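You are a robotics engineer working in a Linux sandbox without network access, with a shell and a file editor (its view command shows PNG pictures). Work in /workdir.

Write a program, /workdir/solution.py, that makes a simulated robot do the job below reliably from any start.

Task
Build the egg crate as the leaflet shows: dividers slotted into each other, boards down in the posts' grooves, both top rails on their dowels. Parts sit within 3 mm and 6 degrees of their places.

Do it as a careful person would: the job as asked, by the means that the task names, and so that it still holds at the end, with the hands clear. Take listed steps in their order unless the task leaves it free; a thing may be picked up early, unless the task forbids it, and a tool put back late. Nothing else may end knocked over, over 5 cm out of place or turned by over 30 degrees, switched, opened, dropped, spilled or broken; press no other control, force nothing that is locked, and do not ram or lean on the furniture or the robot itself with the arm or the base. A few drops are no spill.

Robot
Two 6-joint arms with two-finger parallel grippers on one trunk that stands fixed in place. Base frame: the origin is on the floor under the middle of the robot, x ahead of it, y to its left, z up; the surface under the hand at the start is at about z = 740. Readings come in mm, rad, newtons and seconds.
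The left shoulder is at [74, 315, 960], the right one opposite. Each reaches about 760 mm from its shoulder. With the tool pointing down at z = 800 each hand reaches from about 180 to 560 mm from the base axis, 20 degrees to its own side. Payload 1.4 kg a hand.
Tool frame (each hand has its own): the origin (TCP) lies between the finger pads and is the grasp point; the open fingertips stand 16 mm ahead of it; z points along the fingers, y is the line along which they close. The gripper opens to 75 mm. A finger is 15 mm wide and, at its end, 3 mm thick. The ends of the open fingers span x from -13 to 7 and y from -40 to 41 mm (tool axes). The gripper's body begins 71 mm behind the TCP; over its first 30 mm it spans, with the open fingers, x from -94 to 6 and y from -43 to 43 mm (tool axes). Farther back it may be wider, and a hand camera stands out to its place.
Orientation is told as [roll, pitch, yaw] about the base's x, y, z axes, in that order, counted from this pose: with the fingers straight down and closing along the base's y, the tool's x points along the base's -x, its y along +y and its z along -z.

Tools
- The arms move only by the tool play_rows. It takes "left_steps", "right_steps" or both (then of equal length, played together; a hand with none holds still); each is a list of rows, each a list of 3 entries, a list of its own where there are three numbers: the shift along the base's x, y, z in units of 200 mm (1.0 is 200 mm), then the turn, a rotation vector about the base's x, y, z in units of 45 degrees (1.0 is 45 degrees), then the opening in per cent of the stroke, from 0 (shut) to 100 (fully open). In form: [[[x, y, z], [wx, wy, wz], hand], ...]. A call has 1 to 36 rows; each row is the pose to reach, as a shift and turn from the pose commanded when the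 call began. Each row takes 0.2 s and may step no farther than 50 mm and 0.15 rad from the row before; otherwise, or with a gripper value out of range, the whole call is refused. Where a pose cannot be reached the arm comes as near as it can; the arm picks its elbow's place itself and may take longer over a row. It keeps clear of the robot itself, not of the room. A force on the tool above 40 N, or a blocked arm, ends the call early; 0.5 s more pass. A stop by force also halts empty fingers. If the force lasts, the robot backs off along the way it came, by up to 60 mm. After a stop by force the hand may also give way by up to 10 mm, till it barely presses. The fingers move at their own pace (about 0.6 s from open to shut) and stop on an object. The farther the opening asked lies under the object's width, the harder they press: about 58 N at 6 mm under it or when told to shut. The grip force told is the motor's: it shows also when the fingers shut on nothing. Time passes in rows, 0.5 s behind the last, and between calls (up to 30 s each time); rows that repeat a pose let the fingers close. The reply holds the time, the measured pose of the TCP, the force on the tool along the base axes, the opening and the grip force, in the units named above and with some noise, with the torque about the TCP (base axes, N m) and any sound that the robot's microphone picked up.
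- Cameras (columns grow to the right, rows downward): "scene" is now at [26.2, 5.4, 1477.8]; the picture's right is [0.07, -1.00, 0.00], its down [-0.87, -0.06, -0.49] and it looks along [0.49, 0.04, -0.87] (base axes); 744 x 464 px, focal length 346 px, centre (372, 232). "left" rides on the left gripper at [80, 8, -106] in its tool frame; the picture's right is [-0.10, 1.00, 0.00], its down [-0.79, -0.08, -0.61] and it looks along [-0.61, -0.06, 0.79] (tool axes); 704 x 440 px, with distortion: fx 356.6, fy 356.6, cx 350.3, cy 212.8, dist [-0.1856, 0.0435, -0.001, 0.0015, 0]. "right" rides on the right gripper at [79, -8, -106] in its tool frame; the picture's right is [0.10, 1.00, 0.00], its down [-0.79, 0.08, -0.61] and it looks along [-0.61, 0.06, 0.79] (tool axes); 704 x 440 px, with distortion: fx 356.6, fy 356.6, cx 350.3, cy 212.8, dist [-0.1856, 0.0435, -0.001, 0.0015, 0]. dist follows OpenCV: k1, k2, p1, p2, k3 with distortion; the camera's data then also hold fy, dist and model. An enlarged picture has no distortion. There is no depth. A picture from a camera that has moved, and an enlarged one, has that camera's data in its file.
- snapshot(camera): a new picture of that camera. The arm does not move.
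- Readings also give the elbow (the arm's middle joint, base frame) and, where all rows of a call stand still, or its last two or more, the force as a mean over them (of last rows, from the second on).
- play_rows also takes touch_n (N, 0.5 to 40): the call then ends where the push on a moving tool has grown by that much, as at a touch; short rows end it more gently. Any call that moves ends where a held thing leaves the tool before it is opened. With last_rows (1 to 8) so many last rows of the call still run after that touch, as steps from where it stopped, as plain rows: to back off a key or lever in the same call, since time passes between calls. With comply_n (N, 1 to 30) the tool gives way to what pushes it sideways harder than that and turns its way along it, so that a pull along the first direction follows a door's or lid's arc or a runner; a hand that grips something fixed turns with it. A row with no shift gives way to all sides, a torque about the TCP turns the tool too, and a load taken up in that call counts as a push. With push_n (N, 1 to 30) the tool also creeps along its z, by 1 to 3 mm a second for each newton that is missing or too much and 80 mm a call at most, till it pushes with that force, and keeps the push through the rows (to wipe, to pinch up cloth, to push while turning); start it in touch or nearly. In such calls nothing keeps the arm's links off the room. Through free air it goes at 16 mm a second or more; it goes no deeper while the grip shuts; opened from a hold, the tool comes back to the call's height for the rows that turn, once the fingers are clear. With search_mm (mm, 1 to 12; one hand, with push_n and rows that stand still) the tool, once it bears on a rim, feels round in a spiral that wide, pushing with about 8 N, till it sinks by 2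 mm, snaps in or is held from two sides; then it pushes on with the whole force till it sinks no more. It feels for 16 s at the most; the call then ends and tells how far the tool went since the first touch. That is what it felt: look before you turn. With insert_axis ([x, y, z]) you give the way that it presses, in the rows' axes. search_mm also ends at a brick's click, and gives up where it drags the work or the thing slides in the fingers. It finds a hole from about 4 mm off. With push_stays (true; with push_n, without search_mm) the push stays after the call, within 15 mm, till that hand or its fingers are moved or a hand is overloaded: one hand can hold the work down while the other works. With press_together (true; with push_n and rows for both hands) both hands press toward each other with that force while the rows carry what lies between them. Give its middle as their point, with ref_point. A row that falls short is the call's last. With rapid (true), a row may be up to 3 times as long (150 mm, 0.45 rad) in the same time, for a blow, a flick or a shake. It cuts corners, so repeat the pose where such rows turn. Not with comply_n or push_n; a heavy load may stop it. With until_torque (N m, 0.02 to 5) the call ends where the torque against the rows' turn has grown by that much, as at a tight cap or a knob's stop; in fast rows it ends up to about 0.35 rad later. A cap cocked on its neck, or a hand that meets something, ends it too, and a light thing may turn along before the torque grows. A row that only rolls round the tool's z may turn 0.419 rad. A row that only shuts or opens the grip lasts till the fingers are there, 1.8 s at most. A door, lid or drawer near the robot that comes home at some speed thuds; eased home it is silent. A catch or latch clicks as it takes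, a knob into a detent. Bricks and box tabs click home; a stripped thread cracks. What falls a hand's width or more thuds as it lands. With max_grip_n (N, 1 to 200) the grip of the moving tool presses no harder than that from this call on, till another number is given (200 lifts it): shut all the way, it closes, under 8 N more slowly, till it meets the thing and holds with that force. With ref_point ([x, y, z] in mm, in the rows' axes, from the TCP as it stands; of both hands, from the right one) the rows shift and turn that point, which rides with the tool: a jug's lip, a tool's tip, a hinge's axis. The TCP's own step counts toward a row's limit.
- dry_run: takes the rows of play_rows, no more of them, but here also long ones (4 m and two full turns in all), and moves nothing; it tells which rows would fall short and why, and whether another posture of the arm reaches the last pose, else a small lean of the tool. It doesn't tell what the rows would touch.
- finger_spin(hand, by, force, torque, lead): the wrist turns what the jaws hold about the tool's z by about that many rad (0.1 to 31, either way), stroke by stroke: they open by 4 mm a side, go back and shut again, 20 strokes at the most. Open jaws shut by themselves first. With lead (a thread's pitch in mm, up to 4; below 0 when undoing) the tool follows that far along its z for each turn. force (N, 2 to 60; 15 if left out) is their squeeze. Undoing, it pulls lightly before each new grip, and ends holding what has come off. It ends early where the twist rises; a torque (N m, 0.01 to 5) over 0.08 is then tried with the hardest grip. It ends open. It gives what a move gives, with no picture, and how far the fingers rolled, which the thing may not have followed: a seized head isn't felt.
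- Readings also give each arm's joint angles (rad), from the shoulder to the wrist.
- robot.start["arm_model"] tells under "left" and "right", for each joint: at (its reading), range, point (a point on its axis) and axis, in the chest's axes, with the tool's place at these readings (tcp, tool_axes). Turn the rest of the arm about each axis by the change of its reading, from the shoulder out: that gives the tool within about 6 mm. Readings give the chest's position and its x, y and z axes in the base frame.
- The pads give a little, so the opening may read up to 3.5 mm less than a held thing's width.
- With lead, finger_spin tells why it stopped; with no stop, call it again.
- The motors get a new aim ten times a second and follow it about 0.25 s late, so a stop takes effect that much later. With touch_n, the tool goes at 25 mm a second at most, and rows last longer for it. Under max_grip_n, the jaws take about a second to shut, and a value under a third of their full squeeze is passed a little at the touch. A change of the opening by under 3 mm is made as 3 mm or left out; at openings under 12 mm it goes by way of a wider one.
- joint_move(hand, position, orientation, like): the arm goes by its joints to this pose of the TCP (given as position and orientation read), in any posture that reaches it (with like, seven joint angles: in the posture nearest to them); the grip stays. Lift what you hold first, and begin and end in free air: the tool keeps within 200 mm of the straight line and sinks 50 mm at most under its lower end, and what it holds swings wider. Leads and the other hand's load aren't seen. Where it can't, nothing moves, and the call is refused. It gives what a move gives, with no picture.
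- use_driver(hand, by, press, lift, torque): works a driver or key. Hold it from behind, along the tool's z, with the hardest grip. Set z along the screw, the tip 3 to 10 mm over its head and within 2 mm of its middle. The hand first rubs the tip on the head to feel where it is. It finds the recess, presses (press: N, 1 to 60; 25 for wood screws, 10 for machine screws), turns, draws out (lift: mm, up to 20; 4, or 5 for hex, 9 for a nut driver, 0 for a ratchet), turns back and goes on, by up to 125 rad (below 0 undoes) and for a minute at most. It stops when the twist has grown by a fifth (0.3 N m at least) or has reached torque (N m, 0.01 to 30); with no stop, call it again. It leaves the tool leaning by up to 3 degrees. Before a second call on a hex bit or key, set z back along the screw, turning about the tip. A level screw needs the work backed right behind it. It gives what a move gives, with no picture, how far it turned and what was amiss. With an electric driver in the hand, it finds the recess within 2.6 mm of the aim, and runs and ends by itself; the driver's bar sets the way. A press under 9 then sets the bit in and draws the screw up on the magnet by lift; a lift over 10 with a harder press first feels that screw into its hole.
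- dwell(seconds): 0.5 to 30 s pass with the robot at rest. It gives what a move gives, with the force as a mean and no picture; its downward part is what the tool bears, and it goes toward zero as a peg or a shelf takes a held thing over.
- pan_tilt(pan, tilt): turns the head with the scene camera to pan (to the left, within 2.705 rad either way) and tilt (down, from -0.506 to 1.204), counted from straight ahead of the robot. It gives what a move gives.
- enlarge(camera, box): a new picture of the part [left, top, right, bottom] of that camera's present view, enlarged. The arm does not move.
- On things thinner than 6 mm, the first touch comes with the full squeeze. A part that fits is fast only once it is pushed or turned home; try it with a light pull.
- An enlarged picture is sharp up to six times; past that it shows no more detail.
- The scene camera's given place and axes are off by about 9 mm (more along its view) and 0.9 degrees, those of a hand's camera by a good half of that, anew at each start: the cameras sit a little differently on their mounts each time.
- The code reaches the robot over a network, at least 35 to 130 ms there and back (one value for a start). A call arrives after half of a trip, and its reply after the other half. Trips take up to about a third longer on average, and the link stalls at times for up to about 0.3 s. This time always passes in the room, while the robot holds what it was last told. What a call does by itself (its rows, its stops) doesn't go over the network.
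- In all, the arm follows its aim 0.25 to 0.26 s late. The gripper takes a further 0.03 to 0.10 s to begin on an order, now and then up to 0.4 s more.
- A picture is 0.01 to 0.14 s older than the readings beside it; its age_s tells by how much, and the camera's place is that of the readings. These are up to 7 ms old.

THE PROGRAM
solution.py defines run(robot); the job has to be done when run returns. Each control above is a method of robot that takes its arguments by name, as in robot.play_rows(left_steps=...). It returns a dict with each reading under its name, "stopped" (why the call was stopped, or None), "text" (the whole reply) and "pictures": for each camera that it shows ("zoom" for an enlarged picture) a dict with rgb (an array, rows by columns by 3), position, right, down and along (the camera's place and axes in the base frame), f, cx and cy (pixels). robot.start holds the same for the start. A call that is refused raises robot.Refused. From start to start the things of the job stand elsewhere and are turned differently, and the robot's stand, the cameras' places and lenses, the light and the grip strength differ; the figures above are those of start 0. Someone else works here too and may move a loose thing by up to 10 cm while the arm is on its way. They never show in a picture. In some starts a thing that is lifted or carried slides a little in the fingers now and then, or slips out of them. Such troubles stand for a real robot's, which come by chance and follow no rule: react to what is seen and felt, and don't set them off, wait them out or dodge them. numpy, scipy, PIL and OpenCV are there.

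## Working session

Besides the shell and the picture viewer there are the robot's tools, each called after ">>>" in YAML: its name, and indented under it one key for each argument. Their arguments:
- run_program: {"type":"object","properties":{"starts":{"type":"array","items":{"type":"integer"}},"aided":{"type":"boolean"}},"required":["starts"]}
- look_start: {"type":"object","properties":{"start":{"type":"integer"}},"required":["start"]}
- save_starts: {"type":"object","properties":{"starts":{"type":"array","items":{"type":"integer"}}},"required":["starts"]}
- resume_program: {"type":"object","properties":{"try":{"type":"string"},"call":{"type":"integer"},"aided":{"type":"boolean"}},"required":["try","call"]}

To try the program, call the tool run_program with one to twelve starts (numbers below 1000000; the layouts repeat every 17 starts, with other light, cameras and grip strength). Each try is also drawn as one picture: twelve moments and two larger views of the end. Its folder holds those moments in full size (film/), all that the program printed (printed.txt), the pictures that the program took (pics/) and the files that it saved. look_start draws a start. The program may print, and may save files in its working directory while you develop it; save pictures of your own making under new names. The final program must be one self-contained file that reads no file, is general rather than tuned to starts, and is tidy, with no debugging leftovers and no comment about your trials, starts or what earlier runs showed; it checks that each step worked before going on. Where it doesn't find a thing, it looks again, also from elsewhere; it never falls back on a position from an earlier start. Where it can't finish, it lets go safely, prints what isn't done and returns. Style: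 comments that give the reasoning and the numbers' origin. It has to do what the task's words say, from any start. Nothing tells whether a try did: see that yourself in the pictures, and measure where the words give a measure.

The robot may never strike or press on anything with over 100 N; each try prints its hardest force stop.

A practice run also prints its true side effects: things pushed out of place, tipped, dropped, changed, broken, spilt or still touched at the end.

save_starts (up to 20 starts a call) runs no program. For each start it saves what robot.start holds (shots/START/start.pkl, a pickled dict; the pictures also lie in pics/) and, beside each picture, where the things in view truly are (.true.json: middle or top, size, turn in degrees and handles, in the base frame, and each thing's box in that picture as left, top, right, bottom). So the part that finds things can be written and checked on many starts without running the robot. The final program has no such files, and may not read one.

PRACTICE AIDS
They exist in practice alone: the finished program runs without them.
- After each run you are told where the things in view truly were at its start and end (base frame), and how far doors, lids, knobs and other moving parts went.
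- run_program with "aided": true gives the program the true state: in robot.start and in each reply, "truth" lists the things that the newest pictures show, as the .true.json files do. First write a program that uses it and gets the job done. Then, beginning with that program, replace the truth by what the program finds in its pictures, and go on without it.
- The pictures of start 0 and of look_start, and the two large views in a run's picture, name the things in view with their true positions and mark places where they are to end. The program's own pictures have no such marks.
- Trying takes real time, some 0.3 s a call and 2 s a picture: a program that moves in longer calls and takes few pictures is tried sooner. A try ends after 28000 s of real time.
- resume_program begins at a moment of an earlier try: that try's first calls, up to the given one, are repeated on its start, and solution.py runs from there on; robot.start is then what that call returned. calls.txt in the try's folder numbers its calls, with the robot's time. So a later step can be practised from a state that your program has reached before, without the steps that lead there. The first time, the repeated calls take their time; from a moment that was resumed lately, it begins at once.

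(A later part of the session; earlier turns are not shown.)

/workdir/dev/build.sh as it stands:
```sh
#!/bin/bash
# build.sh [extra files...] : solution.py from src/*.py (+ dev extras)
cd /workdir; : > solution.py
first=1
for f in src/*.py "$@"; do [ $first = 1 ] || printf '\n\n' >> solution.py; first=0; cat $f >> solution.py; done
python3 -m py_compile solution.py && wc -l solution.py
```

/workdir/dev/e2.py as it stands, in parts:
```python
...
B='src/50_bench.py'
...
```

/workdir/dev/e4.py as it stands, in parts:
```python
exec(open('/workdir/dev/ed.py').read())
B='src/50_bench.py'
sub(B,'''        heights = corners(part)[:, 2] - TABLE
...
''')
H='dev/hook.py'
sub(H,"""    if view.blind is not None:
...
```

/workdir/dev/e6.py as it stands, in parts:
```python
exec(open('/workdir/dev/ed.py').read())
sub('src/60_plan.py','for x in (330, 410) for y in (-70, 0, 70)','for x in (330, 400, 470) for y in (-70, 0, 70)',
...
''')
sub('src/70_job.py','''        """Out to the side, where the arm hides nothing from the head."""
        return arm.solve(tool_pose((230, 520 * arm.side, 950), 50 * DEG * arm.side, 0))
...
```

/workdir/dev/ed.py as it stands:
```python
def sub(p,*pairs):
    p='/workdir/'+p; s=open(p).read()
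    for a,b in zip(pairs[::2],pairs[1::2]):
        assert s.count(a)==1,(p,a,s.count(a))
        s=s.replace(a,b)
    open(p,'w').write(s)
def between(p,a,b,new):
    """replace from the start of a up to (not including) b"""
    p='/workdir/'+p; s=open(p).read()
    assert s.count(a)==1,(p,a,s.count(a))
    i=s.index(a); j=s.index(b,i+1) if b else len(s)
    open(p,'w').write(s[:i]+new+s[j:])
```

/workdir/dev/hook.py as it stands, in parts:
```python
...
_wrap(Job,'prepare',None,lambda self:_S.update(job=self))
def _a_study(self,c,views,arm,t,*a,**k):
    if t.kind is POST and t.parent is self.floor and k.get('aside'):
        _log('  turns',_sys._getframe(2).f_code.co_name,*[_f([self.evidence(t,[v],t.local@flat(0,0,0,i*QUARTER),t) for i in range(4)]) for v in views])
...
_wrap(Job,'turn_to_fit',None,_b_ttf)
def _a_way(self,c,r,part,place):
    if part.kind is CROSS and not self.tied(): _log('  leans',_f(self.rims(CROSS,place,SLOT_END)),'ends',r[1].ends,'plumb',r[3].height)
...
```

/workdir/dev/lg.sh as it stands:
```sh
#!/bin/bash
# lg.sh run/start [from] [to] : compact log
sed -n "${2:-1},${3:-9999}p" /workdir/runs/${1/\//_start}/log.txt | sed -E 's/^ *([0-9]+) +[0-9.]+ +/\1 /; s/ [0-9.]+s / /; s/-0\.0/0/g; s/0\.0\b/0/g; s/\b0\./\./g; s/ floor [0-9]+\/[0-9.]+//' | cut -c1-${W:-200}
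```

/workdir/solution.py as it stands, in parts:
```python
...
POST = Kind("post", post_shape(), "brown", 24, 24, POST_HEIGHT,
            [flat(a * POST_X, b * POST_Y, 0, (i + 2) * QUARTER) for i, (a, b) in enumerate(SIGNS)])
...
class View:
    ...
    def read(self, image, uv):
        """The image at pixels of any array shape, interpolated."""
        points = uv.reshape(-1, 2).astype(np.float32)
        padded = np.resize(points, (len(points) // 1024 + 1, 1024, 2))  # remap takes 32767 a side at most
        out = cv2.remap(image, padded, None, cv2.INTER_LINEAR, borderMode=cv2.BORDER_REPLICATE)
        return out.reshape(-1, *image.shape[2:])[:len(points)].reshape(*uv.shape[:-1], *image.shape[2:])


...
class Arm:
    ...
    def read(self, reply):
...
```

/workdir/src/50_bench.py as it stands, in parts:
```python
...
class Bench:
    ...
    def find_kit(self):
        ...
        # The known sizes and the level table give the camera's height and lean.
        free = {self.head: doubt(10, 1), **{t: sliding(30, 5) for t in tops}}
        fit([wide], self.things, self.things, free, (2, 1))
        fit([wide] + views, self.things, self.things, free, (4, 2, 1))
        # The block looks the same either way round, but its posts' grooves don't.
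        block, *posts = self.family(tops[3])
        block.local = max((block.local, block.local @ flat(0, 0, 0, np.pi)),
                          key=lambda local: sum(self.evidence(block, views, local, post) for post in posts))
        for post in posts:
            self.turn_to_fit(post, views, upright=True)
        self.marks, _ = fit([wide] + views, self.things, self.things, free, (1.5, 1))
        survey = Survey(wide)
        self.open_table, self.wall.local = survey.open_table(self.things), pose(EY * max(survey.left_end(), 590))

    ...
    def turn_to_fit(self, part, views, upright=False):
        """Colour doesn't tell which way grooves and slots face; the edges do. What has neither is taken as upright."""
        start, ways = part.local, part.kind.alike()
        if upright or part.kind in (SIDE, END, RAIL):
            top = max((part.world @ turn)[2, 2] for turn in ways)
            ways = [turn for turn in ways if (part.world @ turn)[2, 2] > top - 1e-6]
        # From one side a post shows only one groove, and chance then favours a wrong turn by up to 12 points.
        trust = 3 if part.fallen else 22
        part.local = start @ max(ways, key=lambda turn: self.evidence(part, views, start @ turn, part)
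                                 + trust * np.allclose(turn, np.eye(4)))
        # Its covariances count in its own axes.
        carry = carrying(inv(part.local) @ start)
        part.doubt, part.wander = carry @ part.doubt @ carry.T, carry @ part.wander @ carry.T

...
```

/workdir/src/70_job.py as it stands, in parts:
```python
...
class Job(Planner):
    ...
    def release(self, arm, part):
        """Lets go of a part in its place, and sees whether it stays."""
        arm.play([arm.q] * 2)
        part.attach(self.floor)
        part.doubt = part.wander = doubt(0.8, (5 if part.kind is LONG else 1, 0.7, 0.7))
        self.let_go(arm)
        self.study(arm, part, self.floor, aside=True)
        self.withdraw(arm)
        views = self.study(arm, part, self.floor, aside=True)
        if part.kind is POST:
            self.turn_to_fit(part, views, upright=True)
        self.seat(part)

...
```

```bash
cd /workdir && cat dev/ev.py | head -30; grep -n "insert end board" runs/025_start24/log.txt; W=190 dev/lg.sh 025/24 $(grep -n "insert end board" runs/025_start24/log.txt | head -1 | cut -d: -f1) $(grep -n "insert top rail" runs/025_start24/log.txt | head -1 | cut -d: -f1) | grep -v settle | sed -E 's/ hand\[[^]]*\]//; s/ [0-9]+\/[0-9.]+//g' | head -120
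```

```text
import sys,re,glob
# ev.py run/start [from_call to_call]: event summary
for a in [x for x in sys.argv[1:] if '/' in x]:
    rng=[int(x) for x in sys.argv[1:] if '/' not in x]+[0,99999][len([x for x in sys.argv[1:] if '/' not in x]):]
    print('==',a); out=''
    for l in open(glob.glob('/workdir/runs/'+a.replace('/','_start'))[0]+'/log.txt'):
        m=re.match(r' *(\d+) +([\d.]+) +(.*)',l)
        if not m: continue
        c,t,r=int(m[1]),m[2],m[3]
        if not rng[0]<=c<=rng[1]: continue
        def sh(s): return re.sub(r'\b0\.','.',re.sub(r'-?\b0\.0\b','0',s))
        if r.startswith('pick'): out+=f'\n{c} {r}:'
        elif r.startswith('look#'):
            n=re.match(r'look#(\d+)',r)[1]
            if 'AT' in r: out+=f' #{n}'+sh(r.split('AT')[1])
            lo=[s for s in re.findall(r'\d+/(0\.\d+)',r) if float(s)<.55]
            if lo: out+=f' (#{n} low {min(lo)})'
        elif r.startswith('settle'):
            m=re.search(r'(\d+) pulses -> ([\d.inf]+)',r)
            if int(m[1])>5: out+=f' <{m[1]}p {m[2]}>'
        elif r.startswith('insert') and 'RAISED' not in r: out+=' |I'
        elif r.startswith('swing'): out+=' v'
        elif r.startswith('let_go'): out+=' |L'
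        elif r.startswith('gripped'): out+=' '+r.split(' q')[0][8:]
        elif r.startswith('seek'): out+=' {'+sh(r[11:])+'}'
        elif r.split()[0] in('thread','lowered','grip','watch','park','insert','prepare','find_kit','kit','fingers','left','right') and 'RAISED' not in r: pass
        else: out+=f'\n  !{c} '+r[:200]
    print(out)
472: 881 1003.6   insert end board [-105.0 0.0]
534:1044 1162.1   insert end board [105.0 0.0]
881 insert end board [-105.0 0]
884 thread q [61.9 19.6 4.0 60.7 4.2 -34.3]
887 look#167 end b[1.2 0 .4 0 -.7 .1][-.1 .3 .1] AT[3.3 -2.1 98.1 -.3 -.8 .1]
888 lowered [5.7 9.3] -> [-.2 .3 -.7 0 -.1 .2]
896 look#168 end b[-.6 0 -.3 0 .3 .1][0 0 0] AT[-2.3 0 85.5 .2 .6 -.2]
900 look#169 end b[.3 0 .4 0 -.1 0][0 0 0] AT[-1.9 .9 87.6 .6 .7 -.5]
901 swing [13.2] [-.2 9.2 .3 .3 .2 .2]
902 swing [3.7] [-.2 4.7 -.9 .9 -.2 -1.1]
902 lowered [.6 2.0] -> [1.2 -.5 1.3 -.1 -.5 -.3]
905 look#170 end b[-.1 0 -.3 0 0 0][0 0 0] AT[.4 -.6 79.6 -.1 -.5 -.5]
920 look#171 end b[.3 0 .4 0 -.1 0][0 0 0] AT[-3.4 .8 77.6 -.7 2.0 0]
935 look#172 end b[.2 0 .2 0 -.1 0][-.1 0 0] AT[-3.7 .9 77.6 -.4 2.3 .1]
936 swing [12.7] [.7 15.1 .1 -.2 .4 .4]
936 lowered [-1.9 1.9] -> [1.6 -.5 .1 -1.2 -1.5 .3]
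939 look#173 end b[-.6 0 -.3 0 .3 0][.1 0 0] AT[-1.5 -.8 68.3 -1.2 1.4 .1]
954 look#174 end b[.5 0 .3 0 -.3 0][0 .1 0] AT[-1.5 1.9 73.0 -1.0 2.3 0]
954 lowered [-8.9 -6.8] -> [3.4 1.3 -7.6 -1.4 -.8 .1]
960 look#175 end b[-.1 0 -.1 0 .1 0][0 0 0] AT[-5.6 -.9 77.8 .1 3.4 0]
966 look#176 end b[.1 0 .3 0 0 0][-.1 0 0] AT[-3.7 1.8 77.5 .1 3.3 -.2]
970 look#177 end b[.4 0 -.1 0 -.2 0][.1 -.1 0] AT[-4.1 .2 77.5 .1 3.1 0]
971 swing [12.3] [.2 16.5 .4 .1 -.8 -.4]
971 lowered [-2.3 .1] -> [1.8 -1.6 -1.0 -.8 -.9 0]
974 look#178 end b[-.9 0 -.5 0 .5 0][-.1 -.1 0] AT[-2.1 -1.7 67.2 -.8 2.2 -.1]
985 look#179 end b[.3 0 .4 0 -.1 0][0 .1 0] AT[.1 .6 70.9 -.2 2.9 -.7]
989 look#180 end b[.1 0 0 0 -.1 0][0 0 0] AT[-.5 -.3 70.9 -.2 2.8 .1]
996 look#181 end b[-.4 0 -.2 0 .2 0][0 .1 0] AT[-.4 .5 70.6 -.2 3.0 0]
997 swing [11.9] [-.3 18.8 .3 -.4 -.3 .7]
997 lowered [-4.1 -1.3] -> [2.1 -1.8 -2.6 -1.2 -1.1 -.1]
1000 look#182 end b[-.3 0 -.3 0 .1 0][0 -.1 0] AT[3.2 -1.9 59.0 -1.3 1.5 -.1]
1004 lowered [61.0 57.1] -> [1.3 .2 .2 -.3 -.3 0]
1008 look#183 end b[1.0 0 .8 .1 -1.0 0][.1 .2 0] AT[2.3 .4 1.3 -.2 -1.3 -.1]
1008 lowered [-.3 2.9] -> [2.3 .4 1.3 -.2 -1.3 -.1]
1012 look#184 end b[0 0 0 .1 0 0][0 0 0] AT[2.3 .5 1.3 -.1 -1.3 -.2]
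1012 lowered [-.3 3.0] -> [2.3 .5 1.3 -.1 -1.3 -.2]
1016 look#185 end b[-.4 0 -.3 0 .3 0][0 -.1 0] AT[1.9 .6 .9 -.1 -1.0 -.2]
1017 let_go right
1022 look#186 end b[-.6 0 -.2 .4 .1 .1][0 0 0] AT[1.3 .7 .9 .3 -.9 -.1]
1026 look#187 end b[-.8 .3 -.3 .3 0 -.1][.1 -.1 0] AT[.4 1.0 .5 .6 -.9 -.1]
1026 seat end board OK [.4 1.0 .5 .6 -.9 -.1]
1026 watch left
1026 pick end board
1026 grip right end board 
1033 look#188 end b[-.1 0 0 0 0 -.1]
1036 look#189 end b[0 0 0 .2 0 0]
1039 look#190 end b[.1 .2 0 .1 -.1 0]
1040 gripped 5.1 w6 d20 cost .5 q [19.3 55.9 -29.5 66.4 -30.2 90.5]
1044 look#191 end b[.2 .3 .2 .2 -.1 -.3] long [0 0 -.1]
1044 watch left
1044 insert end board [105.0 0]
1047 thread q [34.7 43.5 -31.1 63.6 23.6 -57.9]
1050 look#192 end b[-.4 0 .7 -.1 -.1 0][-.1 0 -.1] AT[-3.7 -.3 95.9 .7 .3 -.2]
1051 lowered [6.1 4.6] -> [-1.3 .6 -7.3 .7 .3 .1]
1057 look#193 end b[0 0 0 0 0 0][0 0 0] AT[-.3 -.5 86.8 -.6 -.3 .2]
1058 swing [8.2] [.2 9.6 -1.1 .8 .6 -.5]
1058 lowered [1.1 .7] -> [-1.3 1.0 .9 .3 .1 0]
1061 look#194 end b[0 -.1 .1 -.1 0 0][0 0 0] AT[-1.2 1.1 79.4 .2 .1 .2]
1074 look#195 end b[-.2 0 -.2 0 .2 0][-.1 0 0] AT[-1.2 -.5 76.3 -.1 1.8 -.2]
1075 swing [7.3] [-1.2 12.1 -1.9 1.4 .2 -.7]
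1075 lowered [-1.8 -1.4] -> [-1.4 .9 -1.7 .9 -.2 -.4]
1078 look#196 end b[-.2 0 0 0 .2 0][0 0 0] AT[-2.7 1.4 67.3 .8 2.5 -.2]
1078 lowered [-6.7 -7.3] -> [-4.1 2.2 -7.1 1.2 .2 -.5]
1087 look#197 end b[0 0 .1 0 0 0][-.1 0 0] AT[1.7 -1.3 70.8 -.3 1.7 -.2]
1088 swing [8.5] [.7 11.9 -1.5 1.3 -.4 -.1]
1088 lowered [-1.0 -.4] -> [-1.2 .8 -.8 .7 -.2 -.2]
1091 look#198 end b[-.1 0 0 0 0 0][0 0 0] AT[.2 .9 61.5 .7 2.4 -.2]
1097 lowered [64.5 58.5] -> [4.8 -2.7 50.5 -.5 -.8 -.1]
1101 look#199 end b[-.1 0 0 0 .2 0][.1 0 0] AT[2.4 -.8 50.5 -.2 -.1 -.3]
1104 lowered [50.4 50.7] -> [.8 -.2 .8 -.1 .1 .2]
1108 look#200 end b[.3 -.1 -.3 0 -.1 0][0 0 0] AT[1.1 -.4 .4 -.2 0 .1]
1109 let_go right
1114 look#201 end b[-.4 -.6 -.6 -.5 -.1 -.1][0 0 0] AT[.7 -1.2 0 -.7 -.2 0]
1118 look#202 end b[.1 0 0 0 0 0][0 0 0] AT[.8 -1.2 0 -.7 -.2 0]
1118 seat end board OK [.8 -1.2 0 -.7 -.2 0]
1118 watch left
1118 pick top rail
1118 grip right top rail 
1124 look#203 top r[.5 .1 -.1] @[359.2 -419.6 -59.8] z791.3
1127 look#204 top r[0 .2 .1] @[359.4 -419.5 -59.7] z772.7
1131 look#205 top r[0 -.1 -.1] @[359.3 -419.5 -59.8] z758.5
1134 gripped 23.2 w24 d10 cost 0 q [-24.1 36.8 20.6 34.3 -1.9 31.3]
1138 look#206 top r[.3 .2 -.5 -.3 -.3 -.2]
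1138 watch left
1138 insert top rail [-105.0 0]
```

```bash
cd /workdir && cat dev/drop.py; grep -h "seat long" runs/025*/log.txt | awk '$1<400' | sed -E 's/.*\[([^ ]*) .*/\1/' | tr '\n' ' '; echo; cat src/37_fallen.py
```

```text
# ---- development only: opens the fingers on the way, to practise the recovery
DROP_CHANCE, SHIFT_CHANCE = 0.35, 0.1
_route,_travel,_dropped=Planner.route,Job.travel,[]
def _travel_drop(self,arm,goal,**k):
    rng=_S.setdefault('rng',np.random.default_rng(int(abs(self.robot.start['left_position'][0])*1000)))
    part=arm.held
    if part is None or part in _dropped or _sys._getframe(1).f_code.co_name not in('insert','put_down'): return _travel(self,arm,goal,**k)
    _dropped.append(part)
    if rng.random()>DROP_CHANCE: return _travel(self,arm,goal,**k)
    path=np.vstack([arm.q]+self.route(arm,drawn_in(goal))[1]); P=chain(arm.shoulder,path)[-1][:,:3,3]
    way=np.r_[0,np.cumsum(np.linalg.norm(np.diff(P,axis=0),axis=1))]; n=max(2,np.searchsorted(way,way[-1]*rng.random()**1.5))
    arm.follow(path[1:n+1]); _log('INDUCED DROP',part.name,_f(part.world[:3,3]))
    arm.held=None; arm.open_to(arm.width+16); arm.play([arm.q]*2); arm.held=part; arm.open_to(0); arm.play([arm.q]*3)
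    raise Halt('induced drop did not fall')
Job.travel=_travel_drop
0.7 0.6 1.4 0.3 0.4 1.4 -0.5 -0.2 -0.2 -0.2 -1.1 -1.3 -0.2 0.3 1.2 0.2 0.7 1.4 -1.1 -1.7 -0.6 -1.6 -0.1 0.7 
# ----------------------------------------------------------------------------
# Finding a part that has fallen: it may lie any way round, on or between the other things
# ----------------------------------------------------------------------------
def first_hits(view, pixels, bodies):
    """How far along the view each pixel meets a body or else the table, which body (or -1), and where."""
    T = view.camera.world
    rays = view.rays(pixels) @ T[:3, :3].T
    depth, owner = (TABLE - T[2, 3]) / np.minimum(rays[:, 2], -1e-3), np.full(len(rays), -1)
    for i, body in enumerate(bodies):
        back = inv(body.world)
        start, scale = apply(back, T[:3, 3]), 1 / (back[:3, :3] @ rays.T + 1e-9)
        for box in body.shape.boxes:
            t = (box - start)[:, :, None] * scale
            enter, leave = np.minimum(*t).max(0), np.maximum(*t).min(0)
            hit = (enter < leave) & (enter > 0) & (enter < depth)
            depth[hit], owner[hit] = enter[hit], i
    return depth, owner, T[:3, 3] + rays * depth[:, None]


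def height_chart(bodies):
    """The height of the highest thing over each cell of the table."""
    chart = np.full((len(GRID_X), len(GRID_Y)), TABLE, np.float32)
    boxes = [apply(body.world, box_points(*box, 1e3)) for body in bodies for box in body.shape.boxes]
    for points in sorted(boxes, key=lambda points: points[:, 2].max()):
        cells = ((points[:, 1::-1] - (GRID_Y[0], GRID_X[0])) / CELL).round().astype(np.int32)
        cv2.fillConvexPoly(chart, cv2.convexHull(cells), float(points[:, 2].max()))
    return chart


@cache
def box_faces(kind):
    """Points on the faces of a part's main box, about its middle, with their normals and shares of the broadest face."""
    rows = []
    for axis, side in product(range(3), (-1, 1)):
        ticks = [((np.arange(n) + 0.5) / n - 0.5) * extent for extent in kind.size for n in [min(int(extent / 14) + 1, 8)]]
        ticks[axis] = [side * kind.size[axis] / 2]
        points = list(product(*ticks))
        rows += [(*p, *side * np.eye(3)[axis], kind.size.min() / kind.size[axis] / len(points)) for p in points]
    return np.array(rows, np.float32)


class Clues:
    """What a view shows beyond the known things: a part's colour where another should be, and edges of nothing known."""

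    def __init__(self, view, kind, known, screens, open_table):
        self.view, self.kind = view, kind
        pixels = np.stack(np.meshgrid(*(np.arange(0, n, 2.0) for n in view.size)), -1)
        depth, owner, spots = (a.reshape(*pixels.shape[:2], -1).squeeze() for a in first_hits(view, pixels, known + screens))
        clear = view.inside(pixels, 0)
        table = clear & (owner < 0) & (on_grid(open_table, spots) > 0)
        shares = {name: share[::2, ::2] for name, share in colour_shares(view, pixels[table if table.any() else clear])[0].items()}
        self.gain = (shares[kind.colour] - shares["table"]) * table
        for i, thing in enumerate(known):
            self.gain += (shares[kind.colour] - shares[thing.kind.colour or "dark"]) * (owner == i)
        self.depth = np.where(clear, depth, 0)
        explained = np.zeros_like(view.blind)
        u, v = Marks(view, known, known + screens, pitch=2).uv.round().astype(int).T
        explained[v, u] = 1
        foreign = cv2.resize(((owner < 0) & ~table | (owner >= len(known))).astype(np.uint8), view.size)
        self.distances = edge_distances(view, view.blind | foreign | cv2.dilate(explained, np.ones((5, 5))))
        outline = Shape().block(-kind.size / 2, kind.size / 2).samples
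        self.outline = outline[outline[:, 13] % int(kind.size.max() / 14) == 0].astype(np.float32)

    def score(self, poses, blur):
        """For poses of the main box's middle; about 1 each for a whole face of its colour and for all its edges."""
        to_camera = (inv(self.view.camera.world) @ poses).astype(np.float32)
        R, t = to_camera[:, :3, :3].transpose(0, 2, 1), to_camera[:, None, :3, 3]
        sight = unit(-t @ to_camera[:, :3, :3])[:, 0]

        def shown(points):
            local = points @ R + t
            uv = self.view.pixels(local)
            u, v = np.moveaxis(np.clip(uv, 0, self.view.size - 2).round().astype(int), -1, 0)
            return uv, u, v, (np.abs(uv - np.stack([u, v], -1)).max(-1) < 1) & (local[..., 2] < self.depth[v // 2, u // 2] + 8)

        faces = box_faces(self.kind)
        _, u, v, seen = shown(faces[:, :3])
        colour = (self.gain[v // 2, u // 2] * seen * np.maximum(sight @ faces[:, 3:6].T, 0)) @ faces[:, 6]
        uv, u, v, seen = shown(self.outline[:, :3])
        seen &= np.maximum(sight @ self.outline[:, 6:9].T, sight @ self.outline[:, 9:12].T) > 0
        along = self.view.pixels((self.outline[:, :3] + self.outline[:, 3:6]) @ R + t) - uv
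        way = np.round(np.arctan2(-along[..., 0], along[..., 1]) * 8 / np.pi).astype(int) % 8
        width = np.maximum(blur * self.view.f[0] / np.abs(t[..., 2]), 1.2)
        near = 1 / (1 + (self.distances[way, v, u] / width) ** 2)
        return colour + 2 * ((near - 0.25) * seen).mean(1)


def locate(kind, clues, chart, last, reach, rng, count=40000):
    """The pose that explains the clues best, and its score. last is where the part was, reach how far it may have got.

    Tumbled poses are let down on the chart of heights; the best of them then climb in ever smaller steps."""
    middle, hull = last @ kind.middle, box_faces(kind)[:, :3]
    broad = SQUARE_TURNS[np.abs(SQUARE_TURNS[:, 2, kind.size.argmin()]).argmax()]
    tilts = rng.normal(size=(count, 3)) * (1, 1, 0) * rng.choice((0.01, 0.15, 0.4, 1.0), (count, 1))
    turn = Rotation.from_rotvec(tilts) * Rotation.from_rotvec(np.outer(rng.uniform(0, 2 * np.pi, count), EZ))
    poses = np.tile(middle, (count, 1, 1))
    poses[:, :3, :3] = turn.as_matrix() @ broad
    poses[:, :2, 3] += rng.normal(size=(count, 2)) * reach

    def lowest(poses):
        """How far each pose is above the things under it, and above the table."""
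        points = hull @ poses[:, :3, :3].transpose(0, 2, 1) + poses[:, None, :3, 3]
        return (points[..., 2] - on_grid(chart, points)).min(1), points[..., 2].min(1) - TABLE

    def stirred(poses, step):
        out = poses.copy()
        size = step * rng.uniform(0.2, 1.3, (len(poses), 1)) * (rng.random((len(poses), 6)) < 0.6)
        twists = rng.normal(size=(len(poses), 6)) * size
        # A turn about each axis moves the farthest corner by about a step.
        out[:, :3, :3] = poses[:, :3, :3] @ Rotation.from_rotvec(
            twists[:, 3:] * 2 / np.maximum(np.roll(kind.size, 1), np.roll(kind.size, 2))).as_matrix()
        out[:, :3, 3] += np.einsum("nij,nj->ni", poses[:, :3, :3], twists[:, :3])
        return out

    def worth(poses, blur):
        scores = np.concatenate([sum(c.score(some, blur) for c in clues) for some in np.array_split(poses, len(poses) // 4000 + 1)])
        over, above = lowest(poses)
        return scores - 0.02 * (np.maximum(over - 6, 0) + 3 * np.maximum(-above - 1, 0))

    # Some have dropped straight down, and some have slipped in between the things.
    poses[:count // 8] = stirred(np.tile(middle, (count // 8, 1, 1)), 10)
    over, above = lowest(poses)
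    poses[:, 2, 3] -= over + (above - over) * np.clip(rng.uniform(-2, 1.5, count), 0, 1)
    poses[0] = middle
    for blur, seeds in ((8, 300), (8, 300), (6, 200), (5, 120), (4, 80), (3, 50), (2, 30), (1.5, 20), (1, 12), (0.7, 8)):
        poses = poses[np.argsort(-worth(poses, blur))[:seeds]]
        for _ in range(3):
            family = np.concatenate([poses, stirred(np.tile(poses, (3000 // seeds, 1, 1)), 1.5 * blur)])
            scores = worth(family, blur).reshape(-1, seeds)
            poses = family[scores.argmax(0) * seeds + np.arange(seeds)]
    scores = scores.max(0)
    return poses[scores.argmax()] @ inv(kind.middle), scores.max()
```

```bash
cd /workdir && grep -h "turns release" runs/025*/log.txt | python3 -c "
import sys,re,numpy as np
L=[np.array([x.split() for x in re.findall(r'\[([^\]]*)\]',l)],float) for l in sys.stdin]
A=np.array(L[0::2]);B=np.array(L[1::2])
def m(v): return np.sort(v[:,0]-v[:,1:].max(1)).round().astype(int)
print('second',m(B.sum(1))); print('both',m(A.sum(1)+B.sum(1))); print('second head+aside',m(B[:,1:].sum(1))); print('hand',m(B[:,0]))
"
```

```text
second [-29 -29 -21 -12  -5   0   7   8   8   9  11  12  16  18  18  19  20  20
  23  24  26  27  29  29  34  37  44  44  44  46  50  50  55  55  56  57
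  59  63  65  65  66  69  70  72  72  74  84  93  95  97 105]
both [-60 -42 -32 -32 -21   0   5   6   6   6  19  19  23  25  25  32  33  35
  35  36  37  41  41  44  45  47  47  48  55  72  74  74  75  78  79  80
  85  96  97 102 105 106 108 111 122 124 138 147 150 150 165]
second head+aside [-29 -26 -15 -13 -11  -8  -5  -5  -2  -2   2   3   3   4   4   5   6   7
   7   8   8   9   9   9  11  12  12  13  14  14  15  15  16  22  23  24
  26  27  38  38  39  44  45  46  46  48  49  50  53  66  80]
hand [-38 -29 -10 -10  -9  -9  -7  -6  -4  -3  -3   0   6   7   7   8   8   9
   9   9  10  10  10  10  10  10  10  11  12  12  12  12  13  13  13  13
  14  15  16  16  21  21  22  23  24  27  27  32  34  42  43]
```

```bash
cd /workdir && python3 - <<'EOF'
exec(open('dev/ed.py').read())
sub('src/50_bench.py','''        for post in posts:
            self.turn_to_fit(post, views, upright=True)
''','',
'''        # From one side a post shows only one groove, and chance then favours a wrong turn by up to 12 points.
        trust = 3 if part.fallen else 22
''','''        # In its socket a post shows only one groove, and chance may then favour a wrong turn by a dozen points.
        trust = 12 if upright else 3
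''')
sub('src/70_job.py','''        if part.kind is POST:
            self.turn_to_fit(part, views, upright=True)''','''        if part.kind is POST and part.fallen:
            self.turn_to_fit(part, views, upright=True)''')
s=open('dev/hook.py').read()
a=s.index('def _a_study'); b=s.index('def _a_way')
open('dev/hook.py','w').write(s[:a]+s[b:])
EOF
sed -i 's/^DROP_CHANCE, SHIFT_CHANCE = .*/DROP_CHANCE = 0.15/' dev/drop.py; dev/build.sh dev/hook.py dev/drop.py; python3 -c "import ast;ast.parse(open('solution.py').read())"
```

```text
2803 solution.py
```

>>> run_program:
  starts: [42,43,44,46,47,48,49,50]

```text
start 42: the program ran to its end; ended at 1306 s after 689 calls; force stops 0; side effects: none; picture: runs/026_start42/film.png
truly, at the start (base frame, mm): egg crate floor middle [493.0, 45.0, 754.0], turned 11.0 degrees; corner post middle [541.0, 399.0, 790.0], turned -168.0 degrees; corner post middle [553.0, 342.0, 790.0], turned 102.0 degrees; corner post middle [566.0, 286.0, 790.0], turned -168.0 degrees; corner post middle [578.0, 229.0, 790.0], turned 102.0 degrees; long divider middle [350.0, 370.0, 773.0], turned -91.0 degrees; long side board middle [426.0, 369.0, 782.0], turned -91.0 degrees; end board middle [546.0, -320.0, 782.0], turned -90.0 degrees; top rail middle [353.0, -292.0, 747.0], turned -86.0 degrees; long divider middle [388.0, 369.0, 773.0], turned -91.0 degrees; long side board middle [464.0, 369.0, 782.0], turned -91.0 degrees; end board middle [584.0, -319.0, 782.0], turned -90.0 degrees; top rail middle [540.0, -132.0, 747.0], turned 3.0 degrees; cross divider middle [432.0, -320.0, 773.0], turned -90.0 degrees; cross divider middle [470.0, -320.0, 773.0], turned -90.0 degrees; cross divider middle [508.0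, -320.0, 773.0], turned -90.0 degrees
truly, at the end (base frame, mm): egg crate floor middle [372.0, -4.0, 754.0], turned 89.0 degrees; corner post middle [541.0, 399.0, 790.0], turned -168.0 degrees; corner post middle [553.0, 342.0, 790.0], turned 102.0 degrees; corner post middle [566.0, 286.0, 790.0], turned -168.0 degrees; corner post middle [578.0, 229.0, 790.0], turned 102.0 degrees; long divider middle [347.0, -3.0, 783.0], turned 89.0 degrees; long side board middle [426.0, 369.0, 782.0], turned -91.0 degrees; end board middle [546.0, -320.0, 782.0], turned -90.0 degrees; top rail middle [353.0, -292.0, 747.0], turned -86.0 degrees; long divider middle [399.0, -4.0, 783.0], turned 89.0 degrees; long side board middle [464.0, 369.0, 782.0], turned -91.0 degrees; end board middle [584.0, -319.0, 782.0], turned -90.0 degrees; top rail middle [467.0, -483.0, 747.0], turned 0.0 degrees; cross divider middle [372.0, -4.0, 783.0], turned -2.0 degrees; cross divider middle [466.0, -212.0, 777.0], turned -77.0 degrees; cross divider middle [508.0, -320.0, 773.0], turned -90.0 degrees
Trouble: the floor is not where it was
Trouble: a part has slipped out of the fingers
Trouble: the cross divider is not where it was
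Trouble: the cross divider is not where it was
Trouble: the cross divider is not where it was
The right arm stopped: it would meet the robot
Trouble: the right arm met something on its way
The right arm stopped: it would meet the robot
Trouble: the right arm met something on its way
The right arm stopped: it would meet the robot
Trouble: the right arm met something on its way
The right arm stopped: it would meet the robot
Trouble: the right arm met something on its way
The right arm stopped: it would meet the robot
Trouble: the right arm met something on its way
The right arm stopped: it would meet the robot
Trouble: the right arm met something on its way
The right arm stopped: it would meet the robot
Trouble: the right arm met something on its way
The right arm stopped: it would meet the robot
Trouble: the right arm met something on its way
The right arm stopped: it would meet the robot
Trouble: the right arm met something on its way
Not built in: 2 cross divider, 4 post, 2 side board, 2 end board, 2 top rail

start 43: the program ran to its end; ended at 1905 s after 1581 calls; force stops 0; side effects: none; picture: runs/026_start43/film.png
truly, at the start (base frame, mm): egg crate floor middle [536.0, 161.0, 754.0], turned -176.0 degrees; corner post middle [525.0, 501.0, 790.0], turned -169.0 degrees; corner post middle [537.0, 445.0, 790.0], turned 101.0 degrees; corner post middle [548.0, 388.0, 790.0], turned -169.0 degrees; corner post middle [559.0, 331.0, 790.0], turned 101.0 degrees; long divider middle [271.0, 418.0, 773.0], turned -111.0 degrees; long side board middle [342.0, 392.0, 782.0], turned -111.0 degrees; end board middle [431.0, -206.0, 782.0], turned -74.0 degrees; top rail middle [336.0, 115.0, 747.0], turned -85.0 degrees; long divider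 middle [306.0, 405.0, 773.0], turned -111.0 degrees; long side board middle [377.0, 379.0, 782.0], turned -111.0 degrees; end board middle [468.0, -195.0, 782.0], turned -74.0 degrees; top rail middle [458.0, -44.0, 747.0], turned -15.0 degrees; cross divider middle [321.0, -237.0, 773.0], turned -74.0 degrees; cross divider middle [358.0, -227.0, 773.0], turned -74.0 degrees; cross divider middle [394.0, -216.0, 773.0], turned -74.0 degrees
truly, at the end (base frame, mm): egg crate floor middle [379.0, 48.0, 754.0], turned 136.0 degrees; corner post middle [510.0, 33.0, 792.0], turned 136.0 degrees; corner post middle [249.0, 63.0, 792.0], turned -44.0 degrees; corner post middle [358.0, 178.0, 792.0], turned -133.0 degrees; corner post middle [401.0, -81.0, 792.0], turned 46.0 degrees; long divider middle [361.0, 29.0, 783.0], turned 136.0 degrees; long side board middle [325.0, -9.0, 792.0], turned 136.0 degrees; end board middle [303.0, 120.0, 792.0], turned 46.0 degrees; top rail middle [304.0, 120.0, 835.0], turned -134.0 degrees; long divider middle [397.0, 67.0, 783.0], turned 136.0 degrees; long side board middle [434.0, 105.0, 792.0], turned 136.0 degrees; end board middle [455.0, -24.0, 792.0], turned 46.0 degrees; top rail middle [455.0, -25.0, 835.0], turned 46.0 degrees; cross divider middle [342.0, 84.0, 783.0], turned 47.0 degrees; cross divider middle [416.0, 12.0, 783.0], turned 46.0 degrees; cross divider middle [380.0, 48.0, 783.0], turned 46.0 degrees
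Trouble: a part has slipped out of the fingers
Trouble: a part has slipped out of the fingers
Trouble: no end board is in reach
Trouble: no end board is in reach
Trouble: no end board is in reach
Trouble: no end board is in reach
Trouble: no end board is in reach
Trouble: no end board is in reach
Trouble: no end board is in reach
Trouble: no end board is in reach
Trouble: no end board is in reach
Trouble: no end board is in reach
Trouble: no end board is in reach
Trouble: no end board is in reach
Not built in: 1 end board

start 44: the program ran to its end; ended at 1149 s after 769 calls; force stops 1, the hardest at 59 N; side effects: none; picture: runs/026_start44/film.png
truly, at the start (base frame, mm): egg crate floor middle [534.0, 45.0, 754.0], turned 96.0 degrees; corner post middle [618.0, 423.0, 790.0], turned -162.0 degrees; corner post middle [636.0, 368.0, 790.0], turned 108.0 degrees; corner post middle [654.0, 313.0, 790.0], turned -162.0 degrees; corner post middle [673.0, 258.0, 790.0], turned 108.0 degrees; long divider middle [325.0, 361.0, 773.0], turned -97.0 degrees; long side board middle [401.0, 351.0, 782.0], turned -97.0 degrees; end board middle [561.0, -245.0, 782.0], turned -93.0 degrees; top rail middle [295.0, -166.0, 747.0], turned -97.0 degrees; long divider middle [363.0, 356.0, 773.0], turned -97.0 degrees; long side board middle [439.0, 347.0, 782.0], turned -97.0 degrees; end board middle [599.0, -247.0, 782.0], turned -93.0 degrees; top rail middle [369.0, -175.0, 747.0], turned -88.0 degrees; cross divider middle [447.0, -240.0, 773.0], turned -93.0 degrees; cross divider middle [485.0, -242.0, 773.0], turned -93.0 degrees; cross divider middle [523.0, -243.0, 773.0], turned -93.0 degrees
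truly, at the end (base frame, mm): egg crate floor middle [414.0, 16.0, 754.0], turned 136.0 degrees; corner post middle [618.0, 423.0, 790.0], turned -162.0 degrees; corner post middle [636.0, 368.0, 790.0], turned 108.0 degrees; corner post middle [654.0, 313.0, 790.0], turned -162.0 degrees; corner post middle [673.0, 258.0, 790.0], turned 108.0 degrees; long divider middle [436.0, 37.0, 783.0], turned 136.0 degrees; long side board middle [401.0, 352.0, 782.0], turned -97.0 degrees; end board middle [561.0, -245.0, 782.0], turned -93.0 degrees; top rail middle [295.0, -166.0, 747.0], turned -97.0 degrees; long divider middle [432.0, 5.0, 770.0], turned 136.0 degrees; long side board middle [438.0, 347.0, 782.0], turned -97.0 degrees; end board middle [599.0, -247.0, 782.0], turned -93.0 degrees; top rail middle [423.0, -399.0, 747.0], turned 151.0 degrees; cross divider middle [447.0, -240.0, 773.0], turned -93.0 degrees; cross divider middle [485.0, -242.0, 773.0], turned -93.0 degrees; cross divider middle [523.0, -243.0, 773.0], turned -93.0 degrees
Trouble: the top rail is not where it was
Trouble: a part has slipped out of the fingers
Trouble: the long divider is not where it was
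The left arm stopped: it would meet the robot
The left arm stopped: it would meet the robot
The left arm stopped: it would meet the robot
The left arm stopped: it would meet the robot
The left arm stopped: it would meet the robot
The left arm stopped: it would meet the robot
Trouble: the fingers did not get round the long divider
Trouble: no long divider is in reach
The left arm stopped: stopped in row 9 (left hand): the force on the tool passed its limit at 59 N (the readings are from after the stop); the commanded pose is now the measured one
Trouble: the left arm has no free way
Trouble: no long divider is in reach
Trouble: no long divider is in reach
Trouble: no long divider is in reach
Trouble: no long divider is in reach
Trouble: no long divider is in reach
The right arm stopped: it would meet the robot
Trouble: the right arm met something on its way
The right arm stopped: it would meet the robot
Trouble: the right arm met something on its way
Trouble: no long divider is in reach
Not built in: 1 long divider, 3 cross divider, 4 post, 2 side board, 2 end board, 2 top rail

start 46: the program ran to its end; ended at 1555 s after 1361 calls; force stops 0; side effects: none; picture: runs/026_start46/film.png
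truly, at the start (base frame, mm): egg crate floor middle [512.0, 48.0, 754.0], turned 159.0 degrees; corner post middle [587.0, 444.0, 790.0], turned -151.0 degrees; corner post middle [615.0, 393.0, 790.0], turned 119.0 degrees; corner post middle [642.0, 342.0, 790.0], turned -151.0 degrees; corner post middle [670.0, 291.0, 790.0], turned 119.0 degrees; long divider middle [343.0, 296.0, 773.0], turned -57.0 degrees; long side board middle [406.0, 338.0, 782.0], turned -57.0 degrees; end board middle [561.0, -184.0, 782.0], turned -78.0 degrees; top rail middle [289.0, -168.0, 747.0], turned -99.0 degrees; long divider middle [374.0, 317.0, 773.0], turned -57.0 degrees; long side board middle [438.0, 359.0, 782.0], turned -57.0 degrees; end board middle [598.0, -176.0, 782.0], turned -78.0 degrees; top rail middle [373.0, -227.0, 747.0], turned -99.0 degrees; cross divider middle [450.0, -209.0, 773.0], turned -78.0 degrees; cross divider middle [487.0, -201.0, 773.0], turned -78.0 degrees; cross divider middle [524.0, -193.0, 773.0], turned -78.0 degrees
truly, at the end (base frame, mm): egg crate floor middle [407.0, 48.0, 754.0], turned 151.0 degrees; corner post middle [352.0, 168.0, 792.0], turned -119.0 degrees; corner post middle [489.0, -130.0, 769.0], turned 18.0 degrees; corner post middle [537.0, 67.0, 792.0], turned 154.0 degrees; corner post middle [276.0, 29.0, 792.0], turned -29.0 degrees; long divider middle [418.0, 72.0, 783.0], turned -29.0 degrees; long side board middle [445.0, 117.0, 792.0], turned -28.0 degrees; end board middle [524.0, -23.0, 756.0], turned -118.0 degrees; top rail middle [289.0, -168.0, 747.0], turned -99.0 degrees; long divider middle [393.0, 26.0, 783.0], turned -29.0 degrees; long side board middle [368.0, -21.0, 792.0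], turned -29.0 degrees; end board middle [598.0, -176.0, 782.0], turned -77.0 degrees; top rail middle [373.0, -227.0, 747.0], turned -99.0 degrees; cross divider middle [406.0, 49.0, 783.0], turned 61.0 degrees; cross divider middle [452.0, 24.0, 783.0], turned -118.0 degrees; cross divider middle [361.0, 74.0, 783.0], turned -118.0 degrees
Trouble: a part has slipped out of the fingers
Trouble: a part has slipped out of the fingers
Trouble: the post is not where it was
Trouble: no post is in reach
Trouble: the end board is not where it was
Trouble: there is no room to lay the end board aside
Trouble: there is no room to lay the end board aside
Trouble: there is no room to lay the end board aside
Trouble: there is no room to lay the end board aside
Trouble: there is no room to lay the end board aside
Trouble: there is no room to lay the end board aside
Trouble: there is no room to lay the end board aside
Trouble: there is no room to lay the end board aside
Trouble: there is no room to lay the end board aside
Not built in: 1 post, 2 end board, 2 top rail

start 47: the program ran to its end; ended at 1614 s after 1123 calls; force stops 0; side effects: none; picture: runs/026_start47/film.png
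truly, at the start (base frame, mm): egg crate floor middle [467.0, 25.0, 754.0], turned 94.0 degrees; corner post middle [632.0, 420.0, 790.0], turned 170.0 degrees; corner post middle [622.0, 363.0, 790.0], turned 80.0 degrees; corner post middle [612.0, 306.0, 790.0], turned 170.0 degrees; corner post middle [602.0, 249.0, 790.0], turned 80.0 degrees; long divider middle [313.0, 351.0, 773.0], turned -109.0 degrees; long side board middle [385.0, 327.0, 782.0], turned -109.0 degrees; end board middle [538.0, -217.0, 782.0], turned -83.0 degrees; top rail middle [373.0, -225.0, 747.0], turned -89.0 degrees; long divider middle [349.0, 339.0, 773.0], turned -109.0 degrees; long side board middle [421.0, 315.0, 782.0], turned -109.0 degrees; end board middle [576.0, -212.0, 782.0], turned -83.0 degrees; top rail middle [700.0, -180.0, 747.0], turned 72.0 degrees; cross divider middle [425.0, -231.0, 773.0], turned -83.0 degrees; cross divider middle [463.0, -226.0, 773.0], turned -83.0 degrees; cross divider middle [501.0, -221.0, 773.0], turned -83.0 degrees
truly, at the end (base frame, mm): egg crate floor middle [429.0, 16.0, 754.0], turned 139.0 degrees; corner post middle [632.0, 420.0, 790.0], turned 170.0 degrees; corner post middle [622.0, 363.0, 790.0], turned 80.0 degrees; corner post middle [612.0, 306.0, 790.0], turned 170.0 degrees; corner post middle [602.0, 249.0, 790.0], turned 80.0 degrees; long divider middle [479.0, 50.0, 760.0], turned 139.0 degrees; long side board middle [385.0, 327.0, 782.0], turned -109.0 degrees; end board middle [538.0, -217.0, 782.0], turned -83.0 degrees; top rail middle [395.0, -386.0, 747.0], turned 152.0 degrees; long divider middle [389.0, -527.0, 765.0], turned -60.0 degrees; long side board middle [421.0, 315.0, 782.0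], turned -109.0 degrees; end board middle [576.0, -212.0, 782.0], turned -83.0 degrees; top rail middle [700.0, -180.0, 747.0], turned 72.0 degrees; cross divider middle [303.0, -489.0, 778.0], turned 124.0 degrees; cross divider middle [341.0, -496.0, 765.0], turned 33.0 degrees; cross divider middle [431.0, -461.0, 751.0], turned -83.0 degrees
Trouble: a part has slipped out of the fingers
Trouble: induced drop did not fall
Trouble: the long divider does not go in
Trouble: the cross divider could not be found
Trouble: the cross divider could not be found
Trouble: the left arm has no free way
Trouble: the left arm has no free way
Trouble: the left arm has no free way
Trouble: the left arm has no free way
Trouble: the left arm has no free way
Trouble: the left arm has no free way
Trouble: the left arm has no free way
Trouble: the left arm has no free way
Trouble: the left arm has no free way
Not built in: 1 long divider, 3 cross divider, 4 post, 2 side board, 2 end board, 2 top rail

start 48: the program ran to its end; ended at 1208 s after 895 calls; force stops 0; side effects: none; picture: runs/026_start48/film.png
truly, at the start (base frame, mm): egg crate floor middle [475.0, 48.0, 754.0], turned 32.0 degrees; corner post middle [561.0, 463.0, 790.0], turned -172.0 degrees; corner post middle [569.0, 406.0, 790.0], turned 98.0 degrees; corner post middle [576.0, 348.0, 790.0], turned -172.0 degrees; long divider middle [277.0, 377.0, 773.0], turned -71.0 degrees; long side board middle [348.0, 402.0, 782.0], turned -71.0 degrees; end board middle [611.0, -201.0, 782.0], turned -85.0 degrees; top rail middle [256.0, -200.0, 747.0], turned 88.0 degrees; long divider middle [312.0, 389.0, 773.0], turned -71.0 degrees; long side board middle [384.0, 415.0, 782.0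], turned -71.0 degrees; end board middle [648.0, -198.0, 782.0], turned -85.0 degrees; top rail middle [412.0, -323.0, 747.0], turned 99.0 degrees; cross divider middle [497.0, -211.0, 773.0], turned -85.0 degrees; cross divider middle [535.0, -208.0, 773.0], turned -85.0 degrees; cross divider middle [573.0, -205.0, 773.0], turned -85.0 degrees; short slotted stand middle [330.0, 396.0, 751.0], turned -71.0 degrees
truly, at the end (base frame, mm): egg crate floor middle [353.0, 48.0, 754.0], turned -14.0 degrees; corner post middle [648.0, 352.0, 752.0], turned 1.0 degrees; corner post middle [561.0, 405.0, 790.0], turned 98.0 degrees; corner post middle [232.0, -3.0, 793.0], turned -15.0 degrees; corner post middle [578.0, 291.0, 790.0], turned 98.0 degrees; long divider middle [347.0, 23.0, 783.0], turned -14.0 degrees; long side board middle [348.0, 402.0, 782.0], turned -71.0 degrees; end board middle [610.0, -201.0, 782.0], turned -85.0 degrees; top rail middle [256.0, -200.0, 747.0], turned 88.0 degrees; long divider middle [360.0, 73.0, 783.0], turned -14.0 degrees; long side board middle [384.0, 415.0, 782.0], turned -71.0 degrees; end board middle [648.0, -198.0, 782.0], turned -85.0 degrees; top rail middle [412.0, -323.0, 747.0], turned 99.0 degrees; cross divider middle [354.0, 48.0, 783.0], turned -104.0 degrees; cross divider middle [403.0, 35.0, 783.0], turned -104.0 degrees; cross divider middle [303.0, 61.0, 783.0], turned -104.0 degrees
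Trouble: a part has slipped out of the fingers
Trouble: the post is not where it was
Trouble: no post is in reach
Trouble: no post is in reach
Trouble: no post is in reach
Trouble: no post is in reach
Trouble: no post is in reach
Trouble: no post is in reach
Trouble: no post is in reach
Trouble: no post is in reach
Trouble: no post is in reach
Trouble: no post is in reach
Trouble: no post is in reach
Trouble: no post is in reach
Not built in: 3 post, 2 side board, 2 end board, 2 top rail

start 49: the program ran to its end; ended at 2162 s after 2189 calls; force stops 0; side effects: none; picture: runs/026_start49/film.png
truly, at the start (base frame, mm): egg crate floor middle [304.0, 22.0, 754.0], turned 0.0 degrees; corner post middle [534.0, 347.0, 790.0], turned -163.0 degrees; corner post middle [551.0, 291.0, 790.0], turned 107.0 degrees; corner post middle [568.0, 236.0, 790.0], turned -163.0 degrees; corner post middle [585.0, 180.0, 790.0], turned 107.0 degrees; long divider middle [263.0, 298.0, 773.0], turned -84.0 degrees; long side board middle [339.0, 306.0, 782.0], turned -84.0 degrees; end board middle [514.0, -250.0, 782.0], turned -114.0 degrees; top rail middle [201.0, -326.0, 747.0], turned 88.0 degrees; long divider middle [301.0, 302.0, 773.0], turned -84.0 degrees; long side board middle [377.0, 309.0, 782.0], turned -84.0 degrees; end board middle [548.0, -265.0, 782.0], turned -114.0 degrees; top rail middle [312.0, -320.0, 747.0], turned 90.0 degrees; cross divider middle [409.0, -204.0, 773.0], turned -114.0 degrees; cross divider middle [444.0, -219.0, 773.0], turned -114.0 degrees; cross divider middle [479.0, -234.0, 773.0], turned -114.0 degrees
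truly, at the end (base frame, mm): egg crate floor middle [348.0, 4.0, 754.0], turned 1.0 degrees; corner post middle [452.0, 86.0, 792.0], turned -179.0 degrees; corner post middle [242.0, 80.0, 792.0], turned -88.0 degrees; corner post middle [455.0, -73.0, 792.0], turned 91.0 degrees; corner post middle [245.0, -78.0, 792.0], turned 2.0 degrees; long divider middle [348.0, 30.0, 783.0], turned 1.0 degrees; long side board middle [346.0, 83.0, 792.0], turned 1.0 degrees; end board middle [243.0, 1.0, 792.0], turned -89.0 degrees; top rail middle [453.0, 6.0, 835.0], turned 91.0 degrees; long divider middle [350.0, -22.0, 783.0], turned 1.0 degrees; long side board middle [350.0, -75.0, 792.0], turned 2.0 degrees; end board middle [454.0, 6.0, 792.0], turned -89.0 degrees; top rail middle [243.0, 2.0, 835.0], turned -89.0 degrees; cross divider middle [349.0, 4.0, 783.0], turned -88.0 degrees; cross divider middle [401.0, 5.0, 783.0], turned -89.0 degrees; cross divider middle [297.0, 2.0, 783.0], turned -88.0 degrees
Trouble: the top rail is not where it was
The right arm stopped: it would meet the robot
Trouble: the right arm met something on its way
The crate is built.

start 50: the program ran to its end; ended at 2644 s after 1889 calls; force stops 1, the hardest at 69 N; side effects: crate rail0 on the floor; picture: runs/026_start50/film.png
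truly, at the start (base frame, mm): egg crate floor middle [531.0, 50.0, 754.0], turned 138.0 degrees; corner post middle [652.0, 444.0, 790.0], turned 157.0 degrees; corner post middle [630.0, 390.0, 790.0], turned 67.0 degrees; corner post middle [607.0, 337.0, 790.0], turned 157.0 degrees; corner post middle [585.0, 283.0, 790.0], turned 67.0 degrees; long divider middle [314.0, 386.0, 773.0], turned -105.0 degrees; long side board middle [388.0, 366.0, 782.0], turned -105.0 degrees; end board middle [572.0, -247.0, 782.0], turned -106.0 degrees; top rail middle [285.0, -231.0, 747.0], turned -95.0 degrees; long divider middle [351.0, 376.0, 773.0], turned -105.0 degrees; long side board middle [425.0, 357.0, 782.0], turned -105.0 degrees; end board middle [609.0, -257.0, 782.0], turned -106.0 degrees; top rail middle [362.0, -296.0, 747.0], turned -104.0 degrees; cross divider middle [462.0, -216.0, 773.0], turned -106.0 degrees; cross divider middle [499.0, -226.0, 773.0], turned -106.0 degrees; cross divider middle [535.0, -236.0, 773.0], turned -106.0 degrees
truly, at the end (base frame, mm): egg crate floor middle [417.0, 24.0, 754.0], turned 134.0 degrees; corner post middle [401.0, 154.0, 792.0], turned -136.0 degrees; corner post middle [434.0, -107.0, 793.0], turned 43.0 degrees; corner post middle [548.0, 3.0, 792.0], turned 135.0 degrees; corner post middle [288.0, 44.0, 792.0], turned -45.0 degrees; long divider middle [434.0, 43.0, 783.0], turned 134.0 degrees; long side board middle [361.0, -32.0, 792.0], turned -46.0 degrees; end board middle [344.0, 100.0, 792.0], turned -136.0 degrees; top rail middle [320.0, -326.0, 7.0], turned 3.0 degrees; long divider middle [401.0, 4.0, 783.0], turned 134.0 degrees; long side board middle [474.0, 79.0, 792.0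], turned 134.0 degrees; end board middle [492.0, -52.0, 792.0], turned -136.0 degrees; top rail middle [362.0, -296.0, 747.0], turned -104.0 degrees; cross divider middle [418.0, 23.0, 783.0], turned -129.0 degrees; cross divider middle [454.0, -14.0, 783.0], turned -129.0 degrees; cross divider middle [381.0, 61.0, 783.0], turned -129.0 degrees
Trouble: a part has slipped out of the fingers
Trouble: the side board is not where it was
Trouble: the side board is not where it was
Trouble: the side board is not where it was
Trouble: the side board is not where it was
Trouble: the side board is not where it was
Trouble: the side board is not where it was
Trouble: the side board is not where it was
Trouble: a part has slipped out of the fingers
Trouble: a part has slipped out of the fingers
Trouble: the top rail is not where it was
The right arm stopped: stopped in row 11 (right hand): the force on the tool passed its limit at 69 N (the readings are from after the stop); the commanded pose is now the measured one
Trouble: the top rail is not where it was
Trouble: the top rail is not where it was
Trouble: the top rail is not where it was
Not built in: 2 top rail
```

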